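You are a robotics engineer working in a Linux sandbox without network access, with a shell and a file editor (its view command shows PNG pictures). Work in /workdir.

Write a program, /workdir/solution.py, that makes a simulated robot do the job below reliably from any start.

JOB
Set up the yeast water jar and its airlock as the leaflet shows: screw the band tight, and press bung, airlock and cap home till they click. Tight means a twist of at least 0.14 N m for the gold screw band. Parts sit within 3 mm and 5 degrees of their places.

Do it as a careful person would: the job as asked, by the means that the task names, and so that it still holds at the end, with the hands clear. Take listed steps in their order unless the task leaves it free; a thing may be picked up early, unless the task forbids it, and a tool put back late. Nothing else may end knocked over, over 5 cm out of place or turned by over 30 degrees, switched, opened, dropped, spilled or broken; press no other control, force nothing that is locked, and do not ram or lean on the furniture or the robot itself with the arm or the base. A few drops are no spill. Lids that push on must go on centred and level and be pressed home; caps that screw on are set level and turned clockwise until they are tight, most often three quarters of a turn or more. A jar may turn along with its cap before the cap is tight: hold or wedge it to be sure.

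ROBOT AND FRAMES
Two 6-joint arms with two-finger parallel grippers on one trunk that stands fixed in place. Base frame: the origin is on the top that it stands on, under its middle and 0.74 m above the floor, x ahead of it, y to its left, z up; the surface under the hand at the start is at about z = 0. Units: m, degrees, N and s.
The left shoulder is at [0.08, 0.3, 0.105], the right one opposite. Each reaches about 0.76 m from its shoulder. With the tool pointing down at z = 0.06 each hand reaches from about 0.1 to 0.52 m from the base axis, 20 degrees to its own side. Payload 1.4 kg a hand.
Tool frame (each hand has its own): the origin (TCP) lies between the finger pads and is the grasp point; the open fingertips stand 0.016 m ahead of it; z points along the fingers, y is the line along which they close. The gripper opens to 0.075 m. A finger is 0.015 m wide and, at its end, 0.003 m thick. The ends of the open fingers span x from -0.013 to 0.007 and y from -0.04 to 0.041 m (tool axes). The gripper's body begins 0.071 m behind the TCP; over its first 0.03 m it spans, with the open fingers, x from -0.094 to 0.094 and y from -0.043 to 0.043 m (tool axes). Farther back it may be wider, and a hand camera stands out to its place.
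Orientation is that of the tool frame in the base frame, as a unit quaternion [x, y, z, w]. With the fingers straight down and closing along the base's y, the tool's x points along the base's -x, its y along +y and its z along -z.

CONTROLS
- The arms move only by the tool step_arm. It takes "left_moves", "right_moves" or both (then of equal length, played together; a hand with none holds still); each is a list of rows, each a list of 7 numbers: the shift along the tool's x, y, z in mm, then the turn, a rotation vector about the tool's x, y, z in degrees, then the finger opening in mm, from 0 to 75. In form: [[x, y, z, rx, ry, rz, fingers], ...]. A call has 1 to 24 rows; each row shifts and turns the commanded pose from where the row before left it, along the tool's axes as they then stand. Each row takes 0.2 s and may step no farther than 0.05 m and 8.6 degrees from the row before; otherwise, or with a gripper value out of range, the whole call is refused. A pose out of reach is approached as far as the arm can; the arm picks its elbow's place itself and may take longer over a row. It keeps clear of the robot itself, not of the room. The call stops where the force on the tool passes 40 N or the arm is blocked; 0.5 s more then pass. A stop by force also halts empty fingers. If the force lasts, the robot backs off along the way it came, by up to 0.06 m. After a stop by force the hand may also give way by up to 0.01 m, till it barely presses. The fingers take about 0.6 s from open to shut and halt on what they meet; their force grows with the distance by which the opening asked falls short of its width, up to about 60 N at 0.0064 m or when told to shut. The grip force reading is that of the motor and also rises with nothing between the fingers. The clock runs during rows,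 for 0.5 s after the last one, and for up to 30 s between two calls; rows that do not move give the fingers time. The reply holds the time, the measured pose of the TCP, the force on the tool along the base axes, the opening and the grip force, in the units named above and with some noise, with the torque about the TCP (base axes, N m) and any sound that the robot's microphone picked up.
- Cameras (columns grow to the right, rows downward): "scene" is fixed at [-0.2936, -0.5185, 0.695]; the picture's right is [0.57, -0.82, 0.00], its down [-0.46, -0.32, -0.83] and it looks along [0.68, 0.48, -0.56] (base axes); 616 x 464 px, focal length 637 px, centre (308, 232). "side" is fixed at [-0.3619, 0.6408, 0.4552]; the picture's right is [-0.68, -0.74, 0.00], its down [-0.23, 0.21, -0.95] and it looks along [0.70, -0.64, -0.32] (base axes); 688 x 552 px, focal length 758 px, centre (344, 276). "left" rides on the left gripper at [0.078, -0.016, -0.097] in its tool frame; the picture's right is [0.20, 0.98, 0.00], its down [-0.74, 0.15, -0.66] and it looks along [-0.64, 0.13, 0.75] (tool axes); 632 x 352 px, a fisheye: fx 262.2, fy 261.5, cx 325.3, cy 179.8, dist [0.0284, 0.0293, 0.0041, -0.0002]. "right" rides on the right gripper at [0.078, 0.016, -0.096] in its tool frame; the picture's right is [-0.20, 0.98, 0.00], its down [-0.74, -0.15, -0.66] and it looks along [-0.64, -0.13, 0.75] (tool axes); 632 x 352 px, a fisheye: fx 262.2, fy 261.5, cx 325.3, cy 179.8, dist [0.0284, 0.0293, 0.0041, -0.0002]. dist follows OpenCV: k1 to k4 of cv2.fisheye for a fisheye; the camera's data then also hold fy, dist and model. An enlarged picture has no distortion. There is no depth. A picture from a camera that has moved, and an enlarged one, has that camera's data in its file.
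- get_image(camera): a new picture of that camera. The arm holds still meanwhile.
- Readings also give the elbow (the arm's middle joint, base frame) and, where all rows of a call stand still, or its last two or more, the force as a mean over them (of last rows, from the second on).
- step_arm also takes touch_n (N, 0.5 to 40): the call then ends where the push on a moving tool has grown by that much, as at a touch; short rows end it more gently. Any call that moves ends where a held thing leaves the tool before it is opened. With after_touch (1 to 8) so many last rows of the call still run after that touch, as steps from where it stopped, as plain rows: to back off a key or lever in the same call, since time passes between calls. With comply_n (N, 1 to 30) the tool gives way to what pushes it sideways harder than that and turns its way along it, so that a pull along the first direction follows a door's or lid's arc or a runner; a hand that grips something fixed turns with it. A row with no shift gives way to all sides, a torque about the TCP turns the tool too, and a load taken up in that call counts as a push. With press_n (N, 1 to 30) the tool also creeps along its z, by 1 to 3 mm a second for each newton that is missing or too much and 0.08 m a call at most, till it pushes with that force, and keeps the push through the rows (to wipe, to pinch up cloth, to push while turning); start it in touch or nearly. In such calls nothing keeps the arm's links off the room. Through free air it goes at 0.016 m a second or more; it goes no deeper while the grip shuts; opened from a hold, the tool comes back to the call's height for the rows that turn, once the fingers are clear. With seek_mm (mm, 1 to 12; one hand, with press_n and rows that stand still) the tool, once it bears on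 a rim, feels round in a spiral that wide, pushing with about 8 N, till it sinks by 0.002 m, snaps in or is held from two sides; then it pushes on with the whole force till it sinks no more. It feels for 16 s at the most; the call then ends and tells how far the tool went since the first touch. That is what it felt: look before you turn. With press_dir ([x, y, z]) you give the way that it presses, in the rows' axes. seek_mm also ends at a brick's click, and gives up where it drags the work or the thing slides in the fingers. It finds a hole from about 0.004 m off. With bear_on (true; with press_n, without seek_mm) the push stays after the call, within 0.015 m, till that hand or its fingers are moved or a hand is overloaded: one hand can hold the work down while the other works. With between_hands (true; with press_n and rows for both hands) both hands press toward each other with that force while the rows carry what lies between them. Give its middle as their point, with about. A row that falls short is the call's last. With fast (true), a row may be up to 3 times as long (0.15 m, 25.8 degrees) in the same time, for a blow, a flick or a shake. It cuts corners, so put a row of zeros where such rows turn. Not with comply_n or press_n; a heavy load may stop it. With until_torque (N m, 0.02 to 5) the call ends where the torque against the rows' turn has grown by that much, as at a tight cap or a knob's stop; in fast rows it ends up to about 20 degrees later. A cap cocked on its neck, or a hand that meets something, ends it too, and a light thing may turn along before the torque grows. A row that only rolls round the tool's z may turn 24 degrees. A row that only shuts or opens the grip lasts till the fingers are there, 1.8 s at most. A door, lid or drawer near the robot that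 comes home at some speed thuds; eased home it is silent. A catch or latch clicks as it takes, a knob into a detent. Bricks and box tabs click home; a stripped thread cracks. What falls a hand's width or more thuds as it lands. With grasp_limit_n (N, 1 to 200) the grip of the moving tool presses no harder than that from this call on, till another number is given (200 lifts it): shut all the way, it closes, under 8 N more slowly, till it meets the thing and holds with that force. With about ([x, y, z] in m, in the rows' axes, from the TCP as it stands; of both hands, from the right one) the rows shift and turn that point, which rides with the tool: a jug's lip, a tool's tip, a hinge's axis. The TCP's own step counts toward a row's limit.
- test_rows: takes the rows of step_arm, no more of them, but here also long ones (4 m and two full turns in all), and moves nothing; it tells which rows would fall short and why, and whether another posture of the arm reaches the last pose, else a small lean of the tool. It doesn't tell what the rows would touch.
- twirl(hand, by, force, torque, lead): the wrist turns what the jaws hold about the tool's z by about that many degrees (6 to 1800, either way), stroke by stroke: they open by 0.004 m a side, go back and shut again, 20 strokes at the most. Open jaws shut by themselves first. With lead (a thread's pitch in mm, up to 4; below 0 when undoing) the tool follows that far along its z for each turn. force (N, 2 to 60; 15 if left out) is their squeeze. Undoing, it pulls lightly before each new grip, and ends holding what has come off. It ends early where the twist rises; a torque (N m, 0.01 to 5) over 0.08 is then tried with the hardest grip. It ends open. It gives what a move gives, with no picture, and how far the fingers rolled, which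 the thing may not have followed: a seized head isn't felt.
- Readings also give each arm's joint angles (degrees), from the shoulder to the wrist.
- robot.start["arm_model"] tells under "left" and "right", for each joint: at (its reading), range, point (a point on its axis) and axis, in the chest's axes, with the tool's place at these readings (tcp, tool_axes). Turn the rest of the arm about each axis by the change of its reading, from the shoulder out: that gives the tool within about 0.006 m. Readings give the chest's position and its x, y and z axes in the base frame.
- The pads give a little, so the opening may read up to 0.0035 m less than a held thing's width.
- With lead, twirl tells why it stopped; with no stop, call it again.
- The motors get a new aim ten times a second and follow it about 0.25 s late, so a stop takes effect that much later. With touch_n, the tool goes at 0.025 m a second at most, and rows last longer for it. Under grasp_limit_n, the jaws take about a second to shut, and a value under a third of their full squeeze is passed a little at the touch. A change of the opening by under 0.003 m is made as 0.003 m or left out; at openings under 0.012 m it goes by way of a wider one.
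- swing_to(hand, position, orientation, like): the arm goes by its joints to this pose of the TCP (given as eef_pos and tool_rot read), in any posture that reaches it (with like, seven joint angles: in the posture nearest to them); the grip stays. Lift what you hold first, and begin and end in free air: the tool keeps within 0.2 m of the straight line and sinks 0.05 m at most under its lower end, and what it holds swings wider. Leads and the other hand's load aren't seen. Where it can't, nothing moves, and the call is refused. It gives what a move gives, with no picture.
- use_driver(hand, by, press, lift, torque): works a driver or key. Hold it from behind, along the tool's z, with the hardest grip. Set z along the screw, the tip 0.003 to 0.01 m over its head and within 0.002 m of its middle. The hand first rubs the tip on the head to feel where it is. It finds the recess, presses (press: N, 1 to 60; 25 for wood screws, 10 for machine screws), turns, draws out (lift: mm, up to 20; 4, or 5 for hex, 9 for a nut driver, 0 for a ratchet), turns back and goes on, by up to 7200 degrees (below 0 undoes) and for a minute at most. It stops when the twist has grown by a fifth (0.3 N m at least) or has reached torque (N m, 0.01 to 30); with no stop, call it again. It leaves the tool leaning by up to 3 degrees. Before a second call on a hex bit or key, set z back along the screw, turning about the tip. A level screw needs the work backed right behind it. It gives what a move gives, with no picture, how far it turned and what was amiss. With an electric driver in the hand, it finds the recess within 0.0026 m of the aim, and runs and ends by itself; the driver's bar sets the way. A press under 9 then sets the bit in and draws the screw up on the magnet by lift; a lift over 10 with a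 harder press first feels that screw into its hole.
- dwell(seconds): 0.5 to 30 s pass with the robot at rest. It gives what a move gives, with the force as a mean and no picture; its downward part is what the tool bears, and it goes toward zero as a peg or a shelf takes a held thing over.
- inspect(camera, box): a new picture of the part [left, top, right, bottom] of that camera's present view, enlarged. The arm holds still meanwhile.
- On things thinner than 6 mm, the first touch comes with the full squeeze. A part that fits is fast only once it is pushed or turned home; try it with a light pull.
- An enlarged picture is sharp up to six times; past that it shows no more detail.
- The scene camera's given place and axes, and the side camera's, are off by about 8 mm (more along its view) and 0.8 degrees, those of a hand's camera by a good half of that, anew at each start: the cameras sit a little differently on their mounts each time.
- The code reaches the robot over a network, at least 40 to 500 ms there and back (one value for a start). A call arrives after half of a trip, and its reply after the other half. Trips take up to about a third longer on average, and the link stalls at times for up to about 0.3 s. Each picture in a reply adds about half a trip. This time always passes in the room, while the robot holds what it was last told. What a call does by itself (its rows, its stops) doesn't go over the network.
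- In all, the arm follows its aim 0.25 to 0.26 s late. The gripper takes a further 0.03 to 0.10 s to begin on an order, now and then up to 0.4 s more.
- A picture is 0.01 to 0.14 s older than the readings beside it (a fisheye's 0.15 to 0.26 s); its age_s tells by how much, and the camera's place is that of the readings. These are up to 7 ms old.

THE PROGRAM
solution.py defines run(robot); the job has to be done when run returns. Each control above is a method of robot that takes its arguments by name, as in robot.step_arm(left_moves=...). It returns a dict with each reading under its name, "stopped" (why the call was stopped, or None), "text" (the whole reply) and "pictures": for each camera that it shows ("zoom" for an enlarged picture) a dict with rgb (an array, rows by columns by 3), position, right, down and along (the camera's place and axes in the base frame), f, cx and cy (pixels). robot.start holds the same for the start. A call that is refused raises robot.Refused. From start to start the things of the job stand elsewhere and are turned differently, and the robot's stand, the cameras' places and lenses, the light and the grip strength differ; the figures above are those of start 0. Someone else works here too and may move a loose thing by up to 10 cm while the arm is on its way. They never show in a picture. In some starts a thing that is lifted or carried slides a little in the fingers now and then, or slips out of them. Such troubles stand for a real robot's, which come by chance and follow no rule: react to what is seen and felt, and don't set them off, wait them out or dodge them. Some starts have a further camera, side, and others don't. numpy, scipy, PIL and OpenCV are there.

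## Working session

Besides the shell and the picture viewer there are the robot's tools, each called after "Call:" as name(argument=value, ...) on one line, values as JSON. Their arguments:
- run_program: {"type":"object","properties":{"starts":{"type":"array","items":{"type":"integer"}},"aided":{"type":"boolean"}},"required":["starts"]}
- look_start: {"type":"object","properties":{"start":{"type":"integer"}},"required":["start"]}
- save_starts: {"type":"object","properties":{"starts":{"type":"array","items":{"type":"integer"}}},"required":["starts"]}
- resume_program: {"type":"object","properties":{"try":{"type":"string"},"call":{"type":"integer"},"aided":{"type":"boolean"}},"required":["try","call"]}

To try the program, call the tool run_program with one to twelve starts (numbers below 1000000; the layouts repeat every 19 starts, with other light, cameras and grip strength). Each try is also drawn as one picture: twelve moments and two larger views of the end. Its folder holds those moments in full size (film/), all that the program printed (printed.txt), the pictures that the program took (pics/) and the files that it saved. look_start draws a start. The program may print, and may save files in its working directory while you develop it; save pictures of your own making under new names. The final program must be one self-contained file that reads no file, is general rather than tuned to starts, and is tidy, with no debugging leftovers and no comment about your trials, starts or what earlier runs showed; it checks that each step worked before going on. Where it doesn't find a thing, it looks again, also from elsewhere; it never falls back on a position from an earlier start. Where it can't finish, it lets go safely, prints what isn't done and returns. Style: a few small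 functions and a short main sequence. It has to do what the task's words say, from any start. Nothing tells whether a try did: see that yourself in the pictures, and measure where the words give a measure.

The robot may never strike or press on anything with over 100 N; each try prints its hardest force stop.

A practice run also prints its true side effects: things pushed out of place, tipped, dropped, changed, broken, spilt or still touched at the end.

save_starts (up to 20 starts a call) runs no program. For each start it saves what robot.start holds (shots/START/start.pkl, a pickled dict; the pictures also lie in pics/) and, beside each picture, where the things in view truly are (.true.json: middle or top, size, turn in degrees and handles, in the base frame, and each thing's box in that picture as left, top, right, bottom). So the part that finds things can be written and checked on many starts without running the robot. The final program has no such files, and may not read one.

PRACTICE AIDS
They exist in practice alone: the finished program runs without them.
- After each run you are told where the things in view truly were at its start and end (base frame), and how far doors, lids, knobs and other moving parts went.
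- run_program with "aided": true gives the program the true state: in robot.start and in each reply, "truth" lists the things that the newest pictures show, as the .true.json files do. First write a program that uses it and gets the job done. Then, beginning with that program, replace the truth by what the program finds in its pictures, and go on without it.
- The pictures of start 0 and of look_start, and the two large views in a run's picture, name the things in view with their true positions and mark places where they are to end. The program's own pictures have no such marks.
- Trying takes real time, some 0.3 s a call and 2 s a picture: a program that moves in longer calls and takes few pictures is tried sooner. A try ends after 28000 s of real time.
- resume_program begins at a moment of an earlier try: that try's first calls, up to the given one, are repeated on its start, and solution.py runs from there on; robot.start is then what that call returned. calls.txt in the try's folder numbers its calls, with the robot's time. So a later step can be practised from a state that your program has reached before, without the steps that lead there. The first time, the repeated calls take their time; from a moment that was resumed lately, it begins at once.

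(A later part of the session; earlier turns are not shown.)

```bash
cd /workdir; cat src/d_cell.py src/e_find.py
```

```text
# ---------------------------------------------------------------- the things

def make_things():
    """Shapes stand on z = 0, as in the finished jar. Colours are log(red/green), log(blue/green) against the board."""
    things = [
        Thing('board', [(0, 0), (1, 0, 169), (1, 12, 169), (0, 12)], faint=[1], long=419 / 169),
        Thing('rest', [(0, 0), (2, 0, 33), (2, 22, 33), (5.5, 22), (5.5, 2), (0, 2)], faint=[1]),
        Thing('stand', [(0, 0), (12.5, 0, 52.5), (12.5, 40, 52.5), (0, 40, 29.73), (0, 12.5, 29.73), (0, 12.5)], 0.48, faint=[1]),
        Thing('jar', [(0, 2.5), (4.1, 2.5, 21.1), (4.1, 88.4, 21.1), (0, 88.4), (0, 0), (7, 0, 20.3), (8.5, 1.5, 20.3), (8.5, 96.4, 20.3),
                      (23.4, 106), (23.4, 126), (19.5, 126), (19.5, 106), (0, 106)], 0.27, clear=True, faint=[5], weight=3.5),
        Thing('strainer', [(0, 0), (18, 0), (18.8, 0.8), (18.8, 23.4), (22.5, 23.4), (23.25, 24.2), (23.25, 28.2), (22.45, 29),
                           (17.3, 29), (16.5, 28.2), (16.5, 2), (0, 2)], leans=[79]),
        Thing('disc', [(9, 0), (15, 0), (15.8, 0.8), (15.8, 6.2), (23, 6.2), (23, 8.7), (13.5, 8.7), (13.5, 19.2), (12.7, 20),
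                       (9.8, 20), (9, 19.2)], leans=[37, 132]),
        Thing('band', [(24, 0), (27.5, 0), (28.4, 0.9), (28.5, 20), (28.1, 20.5), (18.3, 20.5), (18, 20.1), (18, 18), (24, 18)]),
        Thing('bung', [(5, 0), (8, 0), (8.8, 0.8), (8.8, 12), (13.2, 12), (14, 12.8), (14, 22.2), (13.2, 23),
                       (6.2, 23), (5, 22)], leans=[67, 90]),
        Thing('airlock', [(0, 0), (4.1, 0), (4.9, 0.8), (4.9, 19), (19, 19), (19, 22.6), (19, 75), (17, 75), (17, 22.6), (5, 22.6),
                          (5, 58.1), (4.1, 59), (0, 59)], 0.27, clear=True, faint=[8], leans=[90, 45]),
        Thing('float', [(10.5, 0), (11.2, 0), (12, 0.8), (12, 30.3), (12, 30.9), (12, 33.6), (10.6, 35), (0, 35), (0, 33), (10.5, 33)]),
        Thing('cap', [(19.5, 0), (22, 0), (22.55, 0.6), (22.55, 11), (21.5, 12), (0, 12), (0, 10), (19.5, 10)])]
    return {thing.name: thing for thing in things}


COLOURS = {'stand': (-0.3, 0.3, -0.09), 'rest': (0.19, -0.23, -0.06), 'band': (0.23, -0.45, -0.18), 'jar': (0.3, -0.18, -0.2),
           'strainer': (-0.4, -0.24, -0.1), 'cap': (-0.58, 0.71, -0.15), 'float': (0.13, -0.9, -0.11), 'bung': (0.69, -0.03, -0.22),
           'disc': (-0.07, 0.14, 0.01), 'airlock': (-0.1, 0.13, -0.05)}


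# ---------------------------------------------------------------- keeping clear

def hand_spheres(gap):
    """The gripper as (x, y, z, radius) in the tool frame."""
    finger = [(x, side * (gap / 2 / MM + y), z, 0)
              for z, back, thick in [(16, -4, 3), (8, -11, 4), (0, -17, 6), (-12, -27, 10), (-25, -38, 14), (-40, -55, 19), (-55, -94, 25)]
              for x in np.linspace(back, 7, int((7 - back) / 12) + 2) for y in (0, thick) for side in (-1, 1)]
    palm = [(x, y, -73, 15) for x in np.linspace(-82, -5, 5) for y in np.linspace(-1, 1, 5) * (12 + gap / 2 / MM)]
    return np.array(finger + palm + [(-44, 0, z, 32) for z in (-105, -135, -165)] + [(35, 0, -102, 20), (75, 0, -100, 30)]) * MM


LINK_SPHERES = [(0, 0, -70, 65), (0, 0, 0, 60), (1, 0, 70, 45), (1, 0, 135, 45), (1, 0, 200, 45), (2, 0, 0, 55),
                (2, -55, 40, 50), (2, -60, 110, 45), (2, -60, 180, 45), (3, 0, 0, 50), (3, -60, 74, 40)]


def arm_spheres(arm, q, gap, ignore=()):
    """Middles and radii of spheres that fill the links, the gripper and what it holds."""
    frames, hand = arm.frames(q), hand_spheres(gap)
    if arm.held and arm.held not in ignore:
        rings = grid(np.arange(8) * np.pi / 4, np.linspace(0, arm.held.height, 4))
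        out = turn(2, rings[:, 0])[:, :, 0]
        load = out * arm.held.rounding + np.round(out) * arm.held.core + rings[:, 1:] * UP
        hand = np.vstack([hand, np.c_[apply(arm.grip, load), np.zeros(len(load))]])
    links = [apply(frames[i], np.array([[x, 0, z]]) * MM) for i, x, z, _ in LINK_SPHERES]
    return np.concatenate([*links, apply(frames[6], hand[:, :3])], -2), np.r_[np.array(LINK_SPHERES)[:, 3] * MM, hand[:, 3]]


class Cell:
    """The two arms and what is known about the things."""

    def __init__(self, robot):
        self.arms = [Arm(robot, 'left'), Arm(robot, 'right')]
        self.things, self.troubles = make_things(), (Trouble, ValueError, robot.Refused)
        self.searching, self.stack, self.views = True, [self.stand], []

    def __getattr__(self, name):
        return self.things[name]

    def other(self, arm):
        return self.arms[arm is self.arms[0]]

    def standing(self, *but):
        held = [arm.held for arm in self.arms]
        return [thing for thing in self.things.values() if thing.pose is not None and thing not in (*held, *but)]

    def hiding(self, thing):
        return self.standing(self.board, *(self.stack if thing is self.stand else [thing]))

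    def loose(self):
        return [self.things[name] for name in COLOURS if self.things[name] not in [*self.stack, *[arm.held for arm in self.arms]]]

    def hands(self):
        return [(arm.tool(), arm.gap) for arm in self.arms]

    def clearance(self, arm, q, gap=None, ignore=(), other_q=None):
        """The least distance between the arm at q (one or many) and everything else."""
        points, radii = arm_spheres(arm, q, arm.gap if gap is None else gap, ignore)
        root, points, root_radii, radii = points[..., :5, :], points[..., 7:, :], radii[:5], radii[7:]
        x, y, z = np.moveaxis(points, -1, 0)
        gaps = [z - 0.14 * self.searching, np.hypot(x + 0.03, y) - 0.08] + [thing.distance(points) for thing in self.standing(*ignore)]
        if self.board.pose is None:
            gaps.append(0.89 * (0.5 * z + 0.49 - x))
        else:
            far, side, _ = np.moveaxis(apply(inv(self.board.pose), points) - [0.175, 0, 0], -1, 0)
            gaps += [0.89 * (0.5 * z - far), np.maximum(0.44 - np.abs(side), z - 0.14)]      # leaflet, things beside the board
        other, other_radii = arm_spheres(self.other(arm), self.other(arm).q if other_q is None else other_q, 75 * MM)
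        coarse = (other_radii > 0) | (np.arange(len(other)) % 5 == 0)
        squares = (points ** 2).sum(-1)[..., None] - 2 * points @ other[coarse].T + (other[coarse] ** 2).sum(-1)
        gaps.append((np.sqrt(np.abs(squares)) - other_radii[coarse]).min(-1) - 20 * MM)
        own = (norm(points[..., 4:, None, :] - root[..., None, :, :], axis=-1) - root_radii).min(-1) - radii[4:] - 5 * MM
        return np.minimum((np.min(gaps, 0) - radii).min(-1), own.min(-1))

    def passable(self, arm, a, b, margin):
        """Whether the joints can go straight from a to b; close to an end, its own clearance will do."""
        travel = 0.45 * np.abs(b - a)[:4].sum() + 0.15 * np.abs(b - a)[4:].sum()
        t = np.linspace(0, 1, int(travel / 0.02) + 3)
        path = a + t[:, None] * (b - a)
        if arm.held is self.jar and (arm.tool(path) @ arm.grip)[:, 2, 2].min() < np.cos(12 * DEG):
            return False
        gaps = self.clearance(arm, path)
        return (gaps > np.minimum(margin, np.minimum(gaps[0] + 0.1 * travel * t, gaps[-1] + 0.1 * travel * (1 - t)) - 1e-3)).all()

    def waypoints(self, arm, goal, count):
        """Postures high up and about the way to the goal, nearest first."""
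        T = arm.tool(arm.q + random.uniform(-0.1, 1.1, (count, 1)) * (goal - arm.q))
        out = (T[:, :3, 3] - arm.base[:3, 3]) * [1, 1, 0]
        p = T[:, :3, 3] + UP * random.uniform(0, 0.2, (count, 1)) + out * random.uniform(-0.4, 0.1, (count, 1))
        tilt = np.arccos(-T[:, 2, 2]) + random.uniform(-10, 30, count) * DEG
        R = aimed(heading(T[:, :3, 1]) - np.pi / 2, tilt)
        if arm.held is self.jar:
            R = turn(2, heading(T[:, :3, 1]) - heading(arm.tool()[:3, 1])) @ arm.tool()[:3, :3]
        q = arm.joints(pose(R, p))
        if arm.held is not self.jar:
            folded = random.uniform([0, -35, 70, 30, -30, -30], [0, 15, 110, 85, 30, 30], (count // 4, 6)) * DEG
            q[::4] = folded + [1, 0, 0, 0, 0.3, 0.7] * (arm.q + random.uniform(-0.2, 1.2, (count // 4, 1)) * (goal - arm.q))
        q = q[room(q) > 2 * DEG]
        q = q[self.clearance(arm, q) > 25 * MM]
        return q[np.argsort(effort(q - arm.q) + effort(q - goal))]

    def route(self, arm, goal):
        for margin in (20 * MM, 10 * MM, 3 * MM):
            if self.passable(arm, arm.q, goal, margin):
                return [goal]
            first, last = [], []
            vias = self.waypoints(arm, goal, 600)
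            for via in [*vias[:30], *random.permutation(vias[30:])[:50]]:
                ends = self.passable(arm, arm.q, via, margin), self.passable(arm, via, goal, margin)
                if all(ends):
                    return [via, goal]
                first, last = first + [via] * int(ends[0]), last + [via] * int(ends[1])
            for a in first[:8]:
                for b in last[:8]:
                    if self.passable(arm, a, b, margin):
                        return [a, b, goal]
        raise Blocked(f'the {arm.side} arm has no free way')

    def travel(self, arm, goal):
        for q in self.route(arm, goal):
            arm.go(q, 0.5 if arm.held is self.jar else 0.8)

    def travel_to_any(self, arm, goals):
        """Goes to one of these postures, the earlier the better."""
        for goal in [*goals[:4], *random.permutation(goals[4:])[:8]]:
            with suppress(Blocked):
                return self.travel(arm, goal)
        raise Blocked(f'the {arm.side} camera cannot get a view')

    def park(self, arm):
        if effort(arm.q - parked(arm)) > 0.2:
            self.travel(arm, parked(arm))

    def viewpoints(self, arm, point, distances, elevations, count=20000):
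        """Postures whose camera has the point ahead of the fingers, and the camera's places."""
        pick = lambda low, high: random.uniform(low, high, count)
        R = aimed(heading(point - arm.base[:3, 3]) + pick(-80, 80) * DEG, pick(-15, 70) * DEG) @ turn(2, pick(-40, 40) * DEG)
        sight = unit(np.c_[pick(-0.45, 0.45), pick(-0.45, -0.2), np.ones(count)]) * pick(*distances)[:, None]
        T = pose(R, point - (R @ apply(arm.eye(), sight)[..., None])[..., 0])
        q, eyes = arm.joints(T), (T @ arm.eye())[:, :3, 3]
        elevation = np.arcsin(unit(eyes - point)[:, 2]) / DEG
        keep = (room(q) > 4 * DEG) & (elevation > elevations[0]) & (elevation < elevations[1])
        q, eyes = q[keep][:400], eyes[keep][:400]
        keep = self.clearance(arm, q) > 25 * MM if len(q) else []
        return q[keep], eyes[keep]


def effort(change):
    return norm(change * [2, 2, 2, 1, 1, 0.5], axis=-1)


def parked(arm):
    return posture(arm, 0.25, 0.25, 45, 45, 25)


def posture(arm, reach, height, bearing, head, tilt):
    """Joints for a TCP at this reach and height; bearing and heading (degrees) count toward the arm's own side."""
    p = arm.base[:3, 3] * [1, 1, 0] + turn(2, arm.sign * bearing * DEG) @ [reach, 0, height]
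    return arm.joints(pose(aimed(arm.sign * head * DEG, tilt * DEG), p))


# ---------------------------------------------------------------- finding things

def seen_colours(view, points, things=()):
    """The colours at these points (two hues and a shade, all as logarithms), and which of them the picture shows."""
    pixels, eye = view.project(points), view.pose[:3, 3]
    logs = np.log(view.sample(view.smooth, pixels) + 0.03)
    seen = view.covers(pixels) & (logs.max(-1) > np.log(0.11))
    rays = eye + unit(points[seen] - eye)[:, None] * np.arange(0.06, 0.17, 0.004)[:, None]
    seen[seen] = hand_distance(apply(view.arm.eye() @ inv(view.pose), rays), view.gap).min(1) > 3 * MM
    for thing in things:
        rays = points[seen, None] + unit(eye - points[seen])[:, None] * np.arange(-0.02, 0.16, 0.008)[:, None]
        seen[seen] = thing.distance(rays).min(1) > 0
    return np.c_[logs[:, [0, 2]] - logs[:, 1:2], 0.25 * logs.mean(1)], seen


def wood_colour(views):
    middle = grid(np.arange(0.24, 0.46, 0.01), np.arange(-0.2, 0.35, 0.01), [BOARD_TOP])
    return np.median(np.vstack([colours[seen] for colours, seen in (seen_colours(view, middle) for view in views)]), 0)


def colour_patches(cell, thing, xs, ys, height):
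    """How much each place of the grid looks like the middle of a patch of the thing's colour and size."""
    points, colour = grid(xs, ys, [BOARD_TOP + height]), np.array(COLOURS[thing.name])
    votes, weights = np.zeros(len(points)), np.full(len(points), 2.0)
    for view in cell.views:
        colours, seen = seen_colours(view, points, cell.hiding(thing))
        weight = seen / norm(points - view.pose[:3, 3], axis=1) ** 2
        votes += weight * np.exp(-(norm(colours - view.arm.wood - colour, axis=1) / (0.05 + 0.25 * norm(colour))) ** 2)
        weights += weight
    size = min(thing.radius, 0.05) / (xs[1] - xs[0])
    near, wide = (cv2.GaussianBlur((votes / weights).reshape(len(xs), -1), (0, 0), size * k).ravel() for k in (0.6, 1.8))
    return near - wide


def colour_spots(cell, thing):
    """The likeliest places of the thing by its colour, best first."""
    xs, ys = np.arange(0.07, 0.6, 4 * MM), np.arange(-0.55, 0.65, 4 * MM)
    heights = (0.02, 0.06) if thing is cell.jar else (min(0.7 * thing.height, 1.3 * thing.radius),)
    score = np.min([colour_patches(cell, thing, xs, ys, height) for height in heights], 0)
    points, spots = grid(xs, ys, [0]), []
    if cell.board.pose is not None:
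        score *= np.interp(cell.board.distance(points + UP * BOARD_TOP / 2), [0, 0.02], [1, 0.7])
        score *= np.interp(apply(inv(cell.board.pose), points)[:, 0], [0.14, 0.16, 0.19, 0.2], [1, 0.4, 0.4, 0])    # the leaflet
    enough = max(0.01, 0.4 * score.max())
    while len(spots) < 4 and score.max() > enough:
        spots.append(points[score.argmax()])
        score[norm(points - spots[-1], axis=1) < 2 * min(thing.radius, 0.05) + 0.01] = 0
    return spots


def overview(cell, arm):
    """Pictures of the whole board from one arm; each time after the first from other places."""
    views, vary = [], (arm.wood is not None) * np.array([0.03, 0.02, 12, 15, 6])
    for place in [(0.15, 0.18, -10, 25, 30), (0.18, 0.19, 10, -40, 25), (0.15, 0.18, -45, -35, 25), (0.3, 0.18, -65, -40, 35)]:
        choices = np.array([posture(arm, *place + vary * random.uniform([0, 0, -1, -1, 0], 1)) for _ in range(20)])
        with suppress(Blocked):
            cell.travel_to_any(arm, choices[(room(choices) > 0) & (cell.clearance(arm, choices) > 5 * MM)])
            views.append(arm.look())
    if arm.wood is None:
        arm.wood = wood_colour(views)
    return views


def look_around(cell):
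    cell.views = []
    for arm in cell.arms:
        cell.park(cell.other(arm))
        cell.views += overview(cell, arm)


def find_board(cell):
    poses = pose(p=grid([0.29, 0.35, 0.41], np.arange(-0.12, 0.25, 0.06), [0]))
    shifts = grid(*[np.arange(-32, 33, 4)] * 2, [0]) * MM
    locate(cell.views, cell.board, poses, shifts, 2, spread([20, 20, 1], [0.2, 0.2, 3]), cell.standing(), tries=2)
    cell.board.pose = pose(turn(2, heading(cell.board.pose[:3, 0])), cell.board.pose[:3, 3] * [1, 1, 0])


def resting(cell, thing, spot, tilt, yaws):
    """The thing's poses with its middle over the spot, on whatever is flat there."""
    low = np.min(np.cos(tilt) * (thing.profile[:, 1] - thing.middle[2]) - np.sin(tilt) * thing.profile[:, 0])
    flats = [flat for flat in (cell.board, cell.stand) if flat is not thing and flat.radial(apply(inv(flat.pose), spot), flat.core) < 0]
    floor = sum(flat.height for flat in flats)
    return pose(turn(2, np.array(yaws) * DEG) @ turn(1, tilt), spot + (floor - low) * UP) @ pose(p=-thing.middle)


def resting_poses(cell, thing, spot):
    """The ways in which the thing may stand, lie or lean: their poses, how freely they vary and how likely they are."""
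    if thing.core:
        return [(resting(cell, thing, spot, 0, range(0, 90, 6)), spread([6, 6, 2], [1, 1, 6]), 1)]
    lying = [(resting(cell, thing, spot, tilt, range(0, 360, 12)), spread(3, 8), 0.95) for tilt in thing.leans]
    return [(resting(cell, thing, spot, 0, [0]), spread([6, 6, 2], 2), 1), *lying,
            (resting(cell, thing, spot, np.pi, [0]), spread([6, 6, 2], 2), 0.8)]


def aim_camera(cell, arm, point, size, elevations):
    """Brings the arm's camera to where nothing hides the point."""
    q, eyes = cell.viewpoints(arm, point, (0.22, 0.4), elevations)
    rays = point + unit(eyes - point)[:, None] * np.arange(0.02, 0.25, 0.01)[:, None]
    hidden = sum(thing.distance(rays).min(1) < size / 4 for thing in cell.standing(cell.board))
    cell.travel_to_any(arm, q[np.argsort(hidden + 4 * norm(eyes - point, axis=1) + random.uniform(0, 0.1, len(q)) + 0.1 * effort(q - arm.q))])


def close_view(cell, point, size):
    """An enlarged picture of the point, from the nearest arm that can see it."""
    for arm in sorted(cell.arms, key=lambda arm: norm(arm.base[:3, 3] - point)):
        with suppress(Blocked):
            cell.park(cell.other(arm))
            aim_camera(cell, arm, point, size, (35, 75))
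            return arm.look(point, size)
    raise Blocked('no camera can get a close view')


def field(thing):
    return np.hypot(thing.height, 2 * thing.radius) + 45 * MM


def hue_odds(view, thing):
    """Less than one if the picture lacks the thing's hue where it is taken to be."""
    points = apply(thing.pose, thing.middle + random.uniform(-1, 1, (3000, 3)) * [thing.radius, thing.radius, thing.height / 2])
    (colours, seen), hue = seen_colours(view, points[thing.contains(points)]), COLOURS[thing.name][:2]
    misfits = norm((colours[seen] - view.arm.wood)[:, :2] - hue, axis=1) / (0.05 + 0.25 * norm(hue))
    return np.interp(np.percentile([*misfits, 9], 30), [1.2, 2.2], [1, 0.6])


def veil_odds(view, thing):
    """Less than one unless the picture is a little bluer just inside the rim of the thing's body than just outside."""
    rings = grid(np.arange(0, 360, 10) * DEG, thing.profile[thing.profile[:, 0] == thing.radius, 1])
    pixels = view.project(apply(thing.pose, turn(2, rings[:, 0])[:, :, 0] * thing.radius + rings[:, 1:] * UP))
    hull = cv2.convexHull(pixels.astype(np.float32))[:, 0]
    rim = np.vstack([np.linspace(a, b, int(norm(b - a) / 3) + 1) for a, b in zip(hull, np.roll(hull, 1, 0))])
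    soft, out = cv2.GaussianBlur(view.smooth, (0, 0), 3), unit(rim - pixels.mean(0))
    inside, outside = (np.log(view.sample(soft, rim + side * out) + 0.03) @ [-1, 0, 1] for side in (-8, 8))
    return np.interp(np.mean(np.abs(inside - outside - 0.16) < 0.14), [0.35, 0.65], [0.5, 1])


def colour_odds(cell, view, thing):
    return veil_odds(view, thing) if thing is cell.airlock else hue_odds(view, thing)


def examine(cell, thing, spot):
    """Takes a close look at the spot. Returns how well the thing's outline fits there, and its pose."""
    view = close_view(cell, spot + UP * (BOARD_TOP + min(thing.height / 2, 2 * thing.radius)), field(thing) + 15 * MM)
    reach = 12 * MM + max(thing.height / 6, thing.core / 2)
    shifts, fits = grid(*[np.arange(-reach, reach, reach / 14)] * 2, [0]), []
    for poses, freedom, odds in resting_poses(cell, thing, spot):
        share = locate([view], thing, poses, shifts, 5, freedom, cell.hiding(thing), tries=min(len(poses), 5))
        fits.append((odds * colour_odds(cell, view, thing) * share, thing.pose))
    note('spot', thing.name, spot[:2] / MM, np.array([f[0] for f in fits]))
    thing.pose = None
    return max(fits, key=lambda entry: entry[0])


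def likely_spots(cell, thing, was):
    """Where the thing was, then the spots of its colour, then those that are seen from elsewhere."""
    if was is not None:
        yield apply(was, thing.middle) * [1, 1, 0]
    for attempt in range(3):
        if attempt or was is not None:
            look_around(cell)
        yield from colour_spots(cell, thing)


def find(cell, thing, doubt=0):
    """Examines the likely spots until the thing's outline fits well, the more so the more doubt there is; else keeps the best fit."""
    was, thing.pose, cell.searching, fits = thing.pose, None, True, [(0, None)]
    for spot in likely_spots(cell, thing, was):
        with suppress(Blocked):
            fits.append(examine(cell, thing, spot))
        if fits[-1][0] > (1.45 + 0.1 * doubt) * thing.least:
            break
    share, T = max(fits, key=lambda entry: entry[0])
    if share < 1.15 * thing.least:
        raise Trouble(f'the {thing.name} cannot be found')
    ideal = resting(cell, thing, apply(T, thing.middle) * [1, 1, 0], np.arccos(np.clip(T[2, 2], -1, 1)), [0])[0]
    sunk = (apply(ideal, thing.middle) - apply(T, thing.middle))[2]
    thing.pose, cell.searching = shifted(T, UP * np.clip(sunk, 0, 6 * MM)), False


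def find_stack(cell):
    """Finds the stand again; if it has been moved, so has all that is on it."""
    was = cell.stand.pose
    try:
        find(cell, cell.stand)
        moved = untwist(squared(inv(was) @ cell.stand.pose)) * [1, 1, 0, 0, 0, 1]
    finally:
        cell.stand.pose = was
    note('stand moved', moved / spread(1, 1))
    if (np.abs(moved) > spread(4, 3)).any():
        for thing in cell.stack:
            thing.pose = was @ twist(moved) @ inv(was) @ thing.pose


def sight_stand(view, stand, rough):
    """Where this view has the stand, in the camera's frame; rough says that its place is known only roughly."""
    known = stand.pose
    poses = [shifted(known @ pose(turn(2, yaw * DEG)), depth * MM * view.pose[:3, 2])
             for yaw in (np.arange(-45, 45, 6) if rough else (-3, 0, 3)) for depth in (-24, -12, 0, 12, 24)]
    shifts = sideways(view, stand.centre(), *((0.04, 0.004) if rough else (0.024, 0.002)))
    share = locate([view], stand, poses, shifts, 4, spread(20, 5), tries=5)
    found, stand.pose = stand.pose, known
    return inv(view.pose) @ found if share > 0.66 else None


def adjust_arms(cell, sights):
    """Finds the arms' errors and the stand's place that explain the sights best. Returns the worst misfit."""
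    stand = cell.stand.pose

    def misfits(x):
        placed, out = stand @ twist(np.array([*x[48:50], 0, 0, 0, x[50]])), []
        for arm, errors in zip(cell.arms, x[:48].reshape(2, -1) * ERROR_SPREAD):
            if any(view.arm is arm for view, _ in sights):
                q, slack, seen = map(np.array, zip(*[(view.q, view.slack, T) for view, T in sights if view.arm is arm]))
                off = inv(placed) @ arm.frames(q, errors, slack)[6] @ arm.eye(errors) @ seen
                out.append(untwist(squared(off) @ pose(p=0.04 * UP)) - np.r_[0.04 * UP, 0, 0, 0])
        return np.r_[(np.vstack(out) / spread(0.4, 0.12)).ravel(), x[:48]]

    solved = least_squares(misfits, np.r_[np.concatenate([arm.errors / ERROR_SPREAD for arm in cell.arms]), 0, 0, 0])
    for arm, errors in zip(cell.arms, solved.x[:48].reshape(2, -1) * ERROR_SPREAD):
        arm.errors = errors
    cell.stand.pose = stand @ twist(np.array([*solved.x[48:50], 0, 0, 0, solved.x[50]]))
    return np.abs(solved.fun[:-48]).max()


def squared(T):
    """The pose turned about its own z by the quarter turns that bring it nearest to no turn."""
    angle = heading(T[..., :3, 0])
    return T @ pose(turn(2, wrap(angle, np.pi / 2) - angle))


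def calibrate(cell, arm, sights, count=7):
    """Views the stand from postures that differ as much as they can."""
    tried, known = [], 0
    while known < count:
        if len(tried) > known + 2 + min(known, 3):
            raise Trouble('the stand is not where it seemed to be')
        q, _ = cell.viewpoints(arm, cell.stand.centre(), (0.22, 0.35), (30, 80))
        novelty = np.min([norm((q - old) * [2, 2, 2, 1, 1.5, 0.7], axis=1) for old in tried], 0) if len(tried) > 1 else 0
        cell.travel_to_any(arm, q[np.argsort(0.15 * effort(q - arm.q) - novelty + random.uniform(0, 0.02, len(q)))])
        tried.append(arm.q)
        view = arm.look(cell.stand.centre(), 0.28 if known < 2 else 0.21)
        seen = sight_stand(view, cell.stand, not known)
        misfit = None
        if seen is not None:
            misfit = adjust_arms(cell, [*sights, (view, seen)])
            if misfit < 6:
                sights.append((view, seen))
                known += 1
            else:
                adjust_arms(cell, sights)
        note('sight', arm.side, misfit)


def rise(cell):
    for arm in cell.arms:
        T = arm.tool()
        arm.go(arm.joints(pose(T[:3, :3] @ turn(1, -12 * DEG), [*T[:2, 3], 0.19])), 0.6)
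        cell.park(arm)


def find_stand(cell):
    """Calibrates both arms on the stand, and takes their pictures of the board."""
    for attempt in range(4):
        with suppress(Trouble):
            cell.stand.pose, cell.views, sights = None, [], []
            for arm in cell.arms:
                cell.park(cell.other(arm))
                cell.views += overview(cell, arm)
                spots = colour_spots(cell, cell.stand) if not sights else None
                if spots:
                    cell.stand.pose = pose(p=spots[attempt // 2 % len(spots)] + BOARD_TOP * UP)
                if cell.stand.pose is None:
                    raise Trouble('no stand in sight')
                calibrate(cell, arm, sights)
            for view in cell.views:
                view.pose = view.arm.frames(view.q, slack=view.slack)[6] @ view.arm.eye()
            return
    raise Trouble('the stand cannot be found')


def survey(cell):
    find_stand(cell)
    find_board(cell)
    note('board', cell.board.pose[:3, 3] / MM)
    for thing in cell.loose():
        with suppress(Trouble):
            find(cell, thing)


def note(*a):
    print(*[np.round(x, 2) if isinstance(x, (float, np.ndarray)) else x for x in a])
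```

```bash
cd /workdir; cat src/f_pick.py
```

```text
# ---------------------------------------------------------------- picking up

APPROACHES = [(8, 0, 1), (4, 0, 2), (3, 2, 3.5), (3, -2, 3.5)]      # room beside the part, offset from it (mm), risk


class Step:
    """How a part is held and put on its base. Heights (mm) are those of its foot on the base: where it enters,
    where it is let go and where it sits. The pad point (x, z) grips its axis at one of the grip heights."""

    def __init__(self, part, base, heights, grip_heights, width, pad, tilts, squeeze, push=0, screwed=False):
        self.part, self.base, self.squeeze, self.push, self.screwed = part, base, squeeze, push, screwed
        self.entry, self.release, self.seat = np.array(heights) * MM
        self.grip_heights, self.width = np.array(grip_heights) * MM, width * MM
        self.pad, self.tilts = np.array([pad[0], 0, pad[1]]) * MM, np.array(tilts) * DEG
        self.back = pose(p=-UP * (45 * MM + part.height - self.grip_heights[0]))
        self.spins = np.arange(0, 360, 90 if part.core else 6) * DEG
        self.fast, self.clicked, self.brought, self.share, self.troubles = not (push or screwed), False, False, 0, 0

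    def grip(self, tilt, height):
        R = aimed(0, tilt)
        return inv(pose(R, height * UP - R @ self.pad))

    def over_base(self, height, spin=0.0):
        return self.base.pose @ pose(turn(2, spin), height * UP)

    def misplacement(self):
        """How far the part is from its seat: sideways, in height and in tilt."""
        T = inv(self.base.pose) @ self.part.pose
        return norm(T[:2, 3]), T[2, 3] - self.seat, np.arccos(min(T[2, 2], 1))

    def entered(self):
        if self.part.pose is None:
            return False
        aside, high, tilt = self.misplacement()
        return aside < 6 * MM and -6 * MM < high < self.entry - self.seat - 2.5 * MM and tilt < 12 * DEG

    def in_place(self):
        return self.fast and self.entered() and (self.clicked or (np.abs(self.misplacement()) < [2.8 * MM, 2.8 * MM, 4.5 * DEG]).all())

    def done(self):
        """Whether the part is in its place, or else sunk in its base beyond the fingers' reach."""
        return self.in_place() or self.entered() and self.seat + self.misplacement()[1] + self.part.height < self.entry

    def seated(self):
        """The part's pose on its seat: level, and centred if it has snapped in."""
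        T = inv(self.base.pose) @ self.part.pose
        return self.over_base(self.seat) @ pose(turn(2, heading(T[:3, 0])), T[:3, 3] * [1, 1, 0] * (not self.push))

    def from_any_side(self):
        """The step for taking the part where it lies awkwardly."""
        step = copy(self)
        step.pad, step.tilts = np.array([0, 0, 11]) * MM, np.arange(-130, 131, 10) * DEG
        return step

    def from_above(self):
        """The step for taking the part again where it has entered, to push harder."""
        step = copy(self)
        if self.tilts.min() < 0:
            step.grip_heights, step.pad = [self.part.height - 8 * MM], np.array([3, 0, 15]) * MM
            step.tilts, step.back = np.arange(5, 41, 5) * DEG, pose(p=-UP * 50 * MM)
        return step


def make_steps(cell):
    low, steep = np.arange(5, 41, 5), np.r_[-90:-29:5, 30:91:5]
    return [Step(cell.jar, cell.stand, (40, 12.5, 12.5), [80], 57.6, (0, 5), np.arange(25, 81, 5), 40),
            Step(cell.strainer, cell.jar, (126, 109.5, 102.6), [21], 46.5, (3, 15), low, 15),
            Step(cell.disc, cell.strainer, (29, 22.8, 22.8), [15], 27, (3, 15), low, 25),
            Step(cell.band, cell.disc, (8.7, -2.5, -8.6), [8], 57, (3, 15), low, 25, screwed=True),
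            Step(cell.bung, cell.disc, (20, 8, 8), [16.5], 28, (3, 15), low, 8, push=22),
            Step(cell.airlock, cell.bung, (23, 4, 4), [52, 65, 38], 38, (0, 8), steep, 15, push=24),
            Step(cell.float, cell.airlock, (75, 53, 26), [31], 24, (3, 11), np.r_[low[:5], steep], 15),
            Step(cell.cap, cell.airlock, (75, 65, 65), [6.5], 45, (3, 15), low, 15, push=22)]


def strain(q):
    """How awkward a posture is; infinite out of reach."""
    swing, _, elbow, _, yaw, roll = np.moveaxis(q / DEG, -1, 0)
    cost = (8 * DEG / room(q)) ** 2 + (swing / 80) ** 8 + (35 / elbow) ** 4 + (yaw / 45) ** 2 + (roll / 110) ** 2
    return np.where(room(q) > 1.5 * DEG, cost, np.inf)


def hold_costs(cell, arm, step, tools, gap, push=0, leeway=0):
    """What speaks against each of these tool poses for taking or leaving the part."""
    q = arm.joints(np.stack([tools, tools @ step.back, shifted(tools, 40 * MM * UP)]))
    pushing = q[0] + arm.yielding(q[0], -push * UP, (0, 0, 0))
    cost = strain(np.concatenate([q, [pushing]])).mean(0) + (arm.overreach(q[0], pushing) / 0.12) ** 2
    able = np.isfinite(cost)
    for ignore, wanted in [((step.part,), 1 * MM), ((step.part, cell.board), 6 * MM)] if able.any() else ():
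        free = cell.clearance(arm, q[:2, able], gap, ignore, parked(cell.other(arm))).min(0) + leeway
        cost[able] += np.where(free > 0.3 * MM, wanted / free, np.inf)
    return cost


def plan_grasp(cell, step, start, goals, push):
    """The arm, opening, grip and spin that suit best for taking the part from the start to one of the goals.
    The more has gone wrong, the more is left to chance, so as to try other ways."""
    best = (np.inf, None)
    for rank, height in enumerate(step.grip_heights):
        for arm in cell.arms if best[0] > 9 + rank else ():
            for tilt in step.tilts:
                grip = step.grip(tilt, height)
                there = hold_costs(cell, arm, step, goals @ inv(grip), step.width + 8 * MM, push)
                cost = there.min() + ((abs(tilt) - 25 * DEG) / (50 * DEG)) ** 2 + rank / 2 + step.screwed * 20 / (1 + np.isfinite(there).sum())
                cost += random.uniform(0, 2 * step.troubles)
                for margin, aside, risk in APPROACHES:
                    if cost + risk < best[0]:
                        opening, off_centre = step.width + 2 * margin * MM, shifted(grip, [0, aside * MM, 0])
                        here = hold_costs(cell, arm, step, start @ pose(turn(2, step.spins)) @ inv(off_centre), opening)
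                        here += random.uniform(0, step.troubles, len(here))
                        if cost + risk + here.min() < best[0]:
                            best = (cost + risk + here.min(), (arm, opening, off_centre, step.spins[here.argmin()]), tilt / DEG, height / MM, aside)
    note('plan', step.part.name, best[0], *([best[1][0].side, best[1][1] / MM, *best[2:]] if best[1] else []))
    return best[:2]


def plan_fitting(cell, step, start):
    return plan_grasp(cell, step, start, step.over_base(step.release, step.spins), step.push)


def holds(arm, step):
    return -8 * MM < arm.gap - step.width < 1.5 * MM


def sight_part(cell, arm, step):
    """Corrects the part's pose by a close look from the hand that is to take it."""
    part, expected, middle = step.part, step.part.pose, step.part.centre()
    view, on_board = arm.look(middle, field(part)), not step.entered()
    poses = shifted(expected, np.arange(-6, 7, 3)[:, None] * MM * unit(middle - view.pose[:3, 3]))
    fits = [(locate([view], part, poses, sideways(view, middle, reach, 0.8 * MM), 3, spread(5, 3), cell.standing()), part.pose)
            for reach in (2.4 * MM, 12 * MM)]
    share, part.pose = max(fits, key=lambda entry: entry[0])
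    note('pregrasp', share, untwist(inv(expected) @ part.pose) / spread(1, 1), arm.q / DEG, colour_odds(cell, view, part))
    SHOW([view], [part], cell)
    if share * (colour_odds(cell, view, part) if on_board else 1) < 1.15 * part.least:
        part.pose = expected
        raise Trouble(f'the {part.name} is not where it was')


def take(cell, step, arm, opening, grip, spin):
    """Closes the fingers on the part."""
    part = step.part
    grasp = lambda: part.pose @ pose(turn(2, spin)) @ inv(grip)
    cell.park(cell.other(arm))
    arm.jaws(75 * MM)
    cell.travel(arm, arm.joints(grasp() @ step.back))
    sight_part(cell, arm, step)
    arm.opening, arm.at_part = opening, True
    arm.go(arm.joints(grasp() @ step.back))
    arm.go(arm.joints(shifted(grasp(), 6 * MM * UP)), 0.25)
    arm.settle(grasp(), np.eye(4), 0.6 * MM, above=5.5 * MM)
    arm.sink(shifted(grasp(), 0.8 * MM * UP), np.eye(4))
    note('sunk', untwist(inv(grasp()) @ arm.tool()) / spread(1, 1), (arm.tool() - grasp())[:3, 3] / MM)
    arm.jaws(0, step.squeeze)
    arm.grip = inv(arm.tool()) @ part.pose @ pose(turn(2, spin))
    arm.grip[1, 3] -= apply(arm.grip, UP * apply(inv(grip), step.pad)[2])[1]        # the jaws centre it
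    arm.relax()
    note('gripped', arm.gap / MM, untwist(inv(grasp()) @ arm.tool()) / spread(1, 1))
    if not holds(arm, step):
        raise Trouble(f'the {part.name} is not between the fingers')
    arm.held = part


def lift(arm, height=40 * MM):
    with suppress(Blocked):
        arm.withdraw(shifted(arm.tool(), height * UP))


def carry(cell, arm, step, goals, height, push=0):
    """Brings the held part this high over the best of the goals, and returns that."""
    costs = hold_costs(cell, arm, step, goals @ inv(arm.grip), step.width + 8 * MM, push, leeway=3 * MM)
    if not np.isfinite(costs.min()):
        raise Blocked(f'the {step.part.name} cannot be set there as it is held')
    goal = goals[costs.argmin()]
    cell.travel(arm, arm.joints(shifted(goal, (height + 10 * MM) * UP) @ inv(arm.grip)))
    arm.go(arm.joints(shifted(goal, height * UP) @ inv(arm.grip)), 0.3)
    return goal


def let_go(arm, step):
    """Takes the push off, opens the fingers and draws them back."""
    arm.play(arm.glide(arm.aim, arm.q, 0.3))
    if arm.held:
        step.part.pose, step.part.squash[1], arm.held = arm.tool() @ arm.grip, 1, None
    arm.jaws(max(arm.gap, step.width) + 16 * MM)
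    arm.at_part = False
    with suppress(Blocked):
        arm.withdraw(arm.tool() @ step.back)


def free_places(cell, step):
    """Poses in which to put the part down, the roomiest and handiest first."""
    part = step.part
    spots = apply(cell.board.pose, grid(np.arange(-0.12, 0.1, 0.02), np.arange(-0.36, 0.37, 0.02), [BOARD_TOP])) * [1, 1, 0]
    space = np.min([thing.distance(spots + 0.02 * UP) for thing in cell.standing(cell.board, part)], 0)
    cost = np.where(space > part.height / 2 + 15 * MM, 0.01 / np.clip(space, 1e-3, 0.1), np.inf) + norm(spots - [0.3, 0, 0], axis=1)
    best = []
    while len(best) < 6 and np.isfinite(cost.min()):
        best.append(spots[cost.argmin()])
        cost[norm(spots - best[-1], axis=1) < 0.07] = np.inf
    standing = [resting(cell, part, spot, 0, [0]) for spot in best if part is not cell.airlock]
    lying = [resting(cell, part, spot, part.leans[0], range(0, 360, 45)) for spot in best if part is not cell.jar]
    return [place for places in standing + lying for place in places]


def put_down(cell, arm, step, place):
    goal = carry(cell, arm, step, place @ pose(turn(2, step.spins)), 15 * MM)
    arm.settle(goal, arm.grip, 2 * MM, above=10 * MM)
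    arm.sink(shifted(goal, -2 * MM * UP), arm.grip)
    let_go(arm, step)
    step.part.pose = goal


def set_aside(cell, arm, step):
    for place in free_places(cell, step):
        with suppress(Blocked):
            return put_down(cell, arm, step, place)
    raise Trouble(f'there is no place for the {step.part.name}')


def plan_relay(cell, step, limit):
    """A grasp and a place for the part from which it is easier to fit, if both cost less than the limit."""
    for place in free_places(cell, step):
        if plan_fitting(cell, step, place)[0] < min(limit, 10 + step.troubles):
            for hold in (step, step.from_any_side()):
                cost, plan = plan_grasp(cell, hold, step.part.pose, place @ pose(turn(2, step.spins)), 0)
                if cost < limit:
                    return plan, place
    return None, None


def pick(cell, step):
    """Lifts the part, by way of a better place if it lies awkwardly. Returns the arm that has it."""
    cost, plan = plan_fitting(cell, step, step.part.pose)
    detour, place = plan_relay(cell, step, cost - 3) if cost > 13 + step.troubles else (None, None)
    if detour:
        take(cell, step, *detour)
        lift(detour[0])
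        put_down(cell, detour[0], step, place)
        _, plan = plan_fitting(cell, step, step.part.pose)
    plan = plan or plan_fitting(cell, step.from_any_side(), step.part.pose)[1]
    if not plan:
        raise Trouble(f'no hand can take the {step.part.name} as it lies')
    take(cell, step, *plan)
    lift(plan[0])
    return plan[0]


def take_again(cell, step):
    """Grips the part where it has entered its base. Returns the arm that has it."""
    _, plan = plan_fitting(cell, step, step.part.pose)
    if not plan:
        raise Trouble(f'no hand can take the {step.part.name} on the jar')
    take(cell, step, *plan)
    return plan[0]
```

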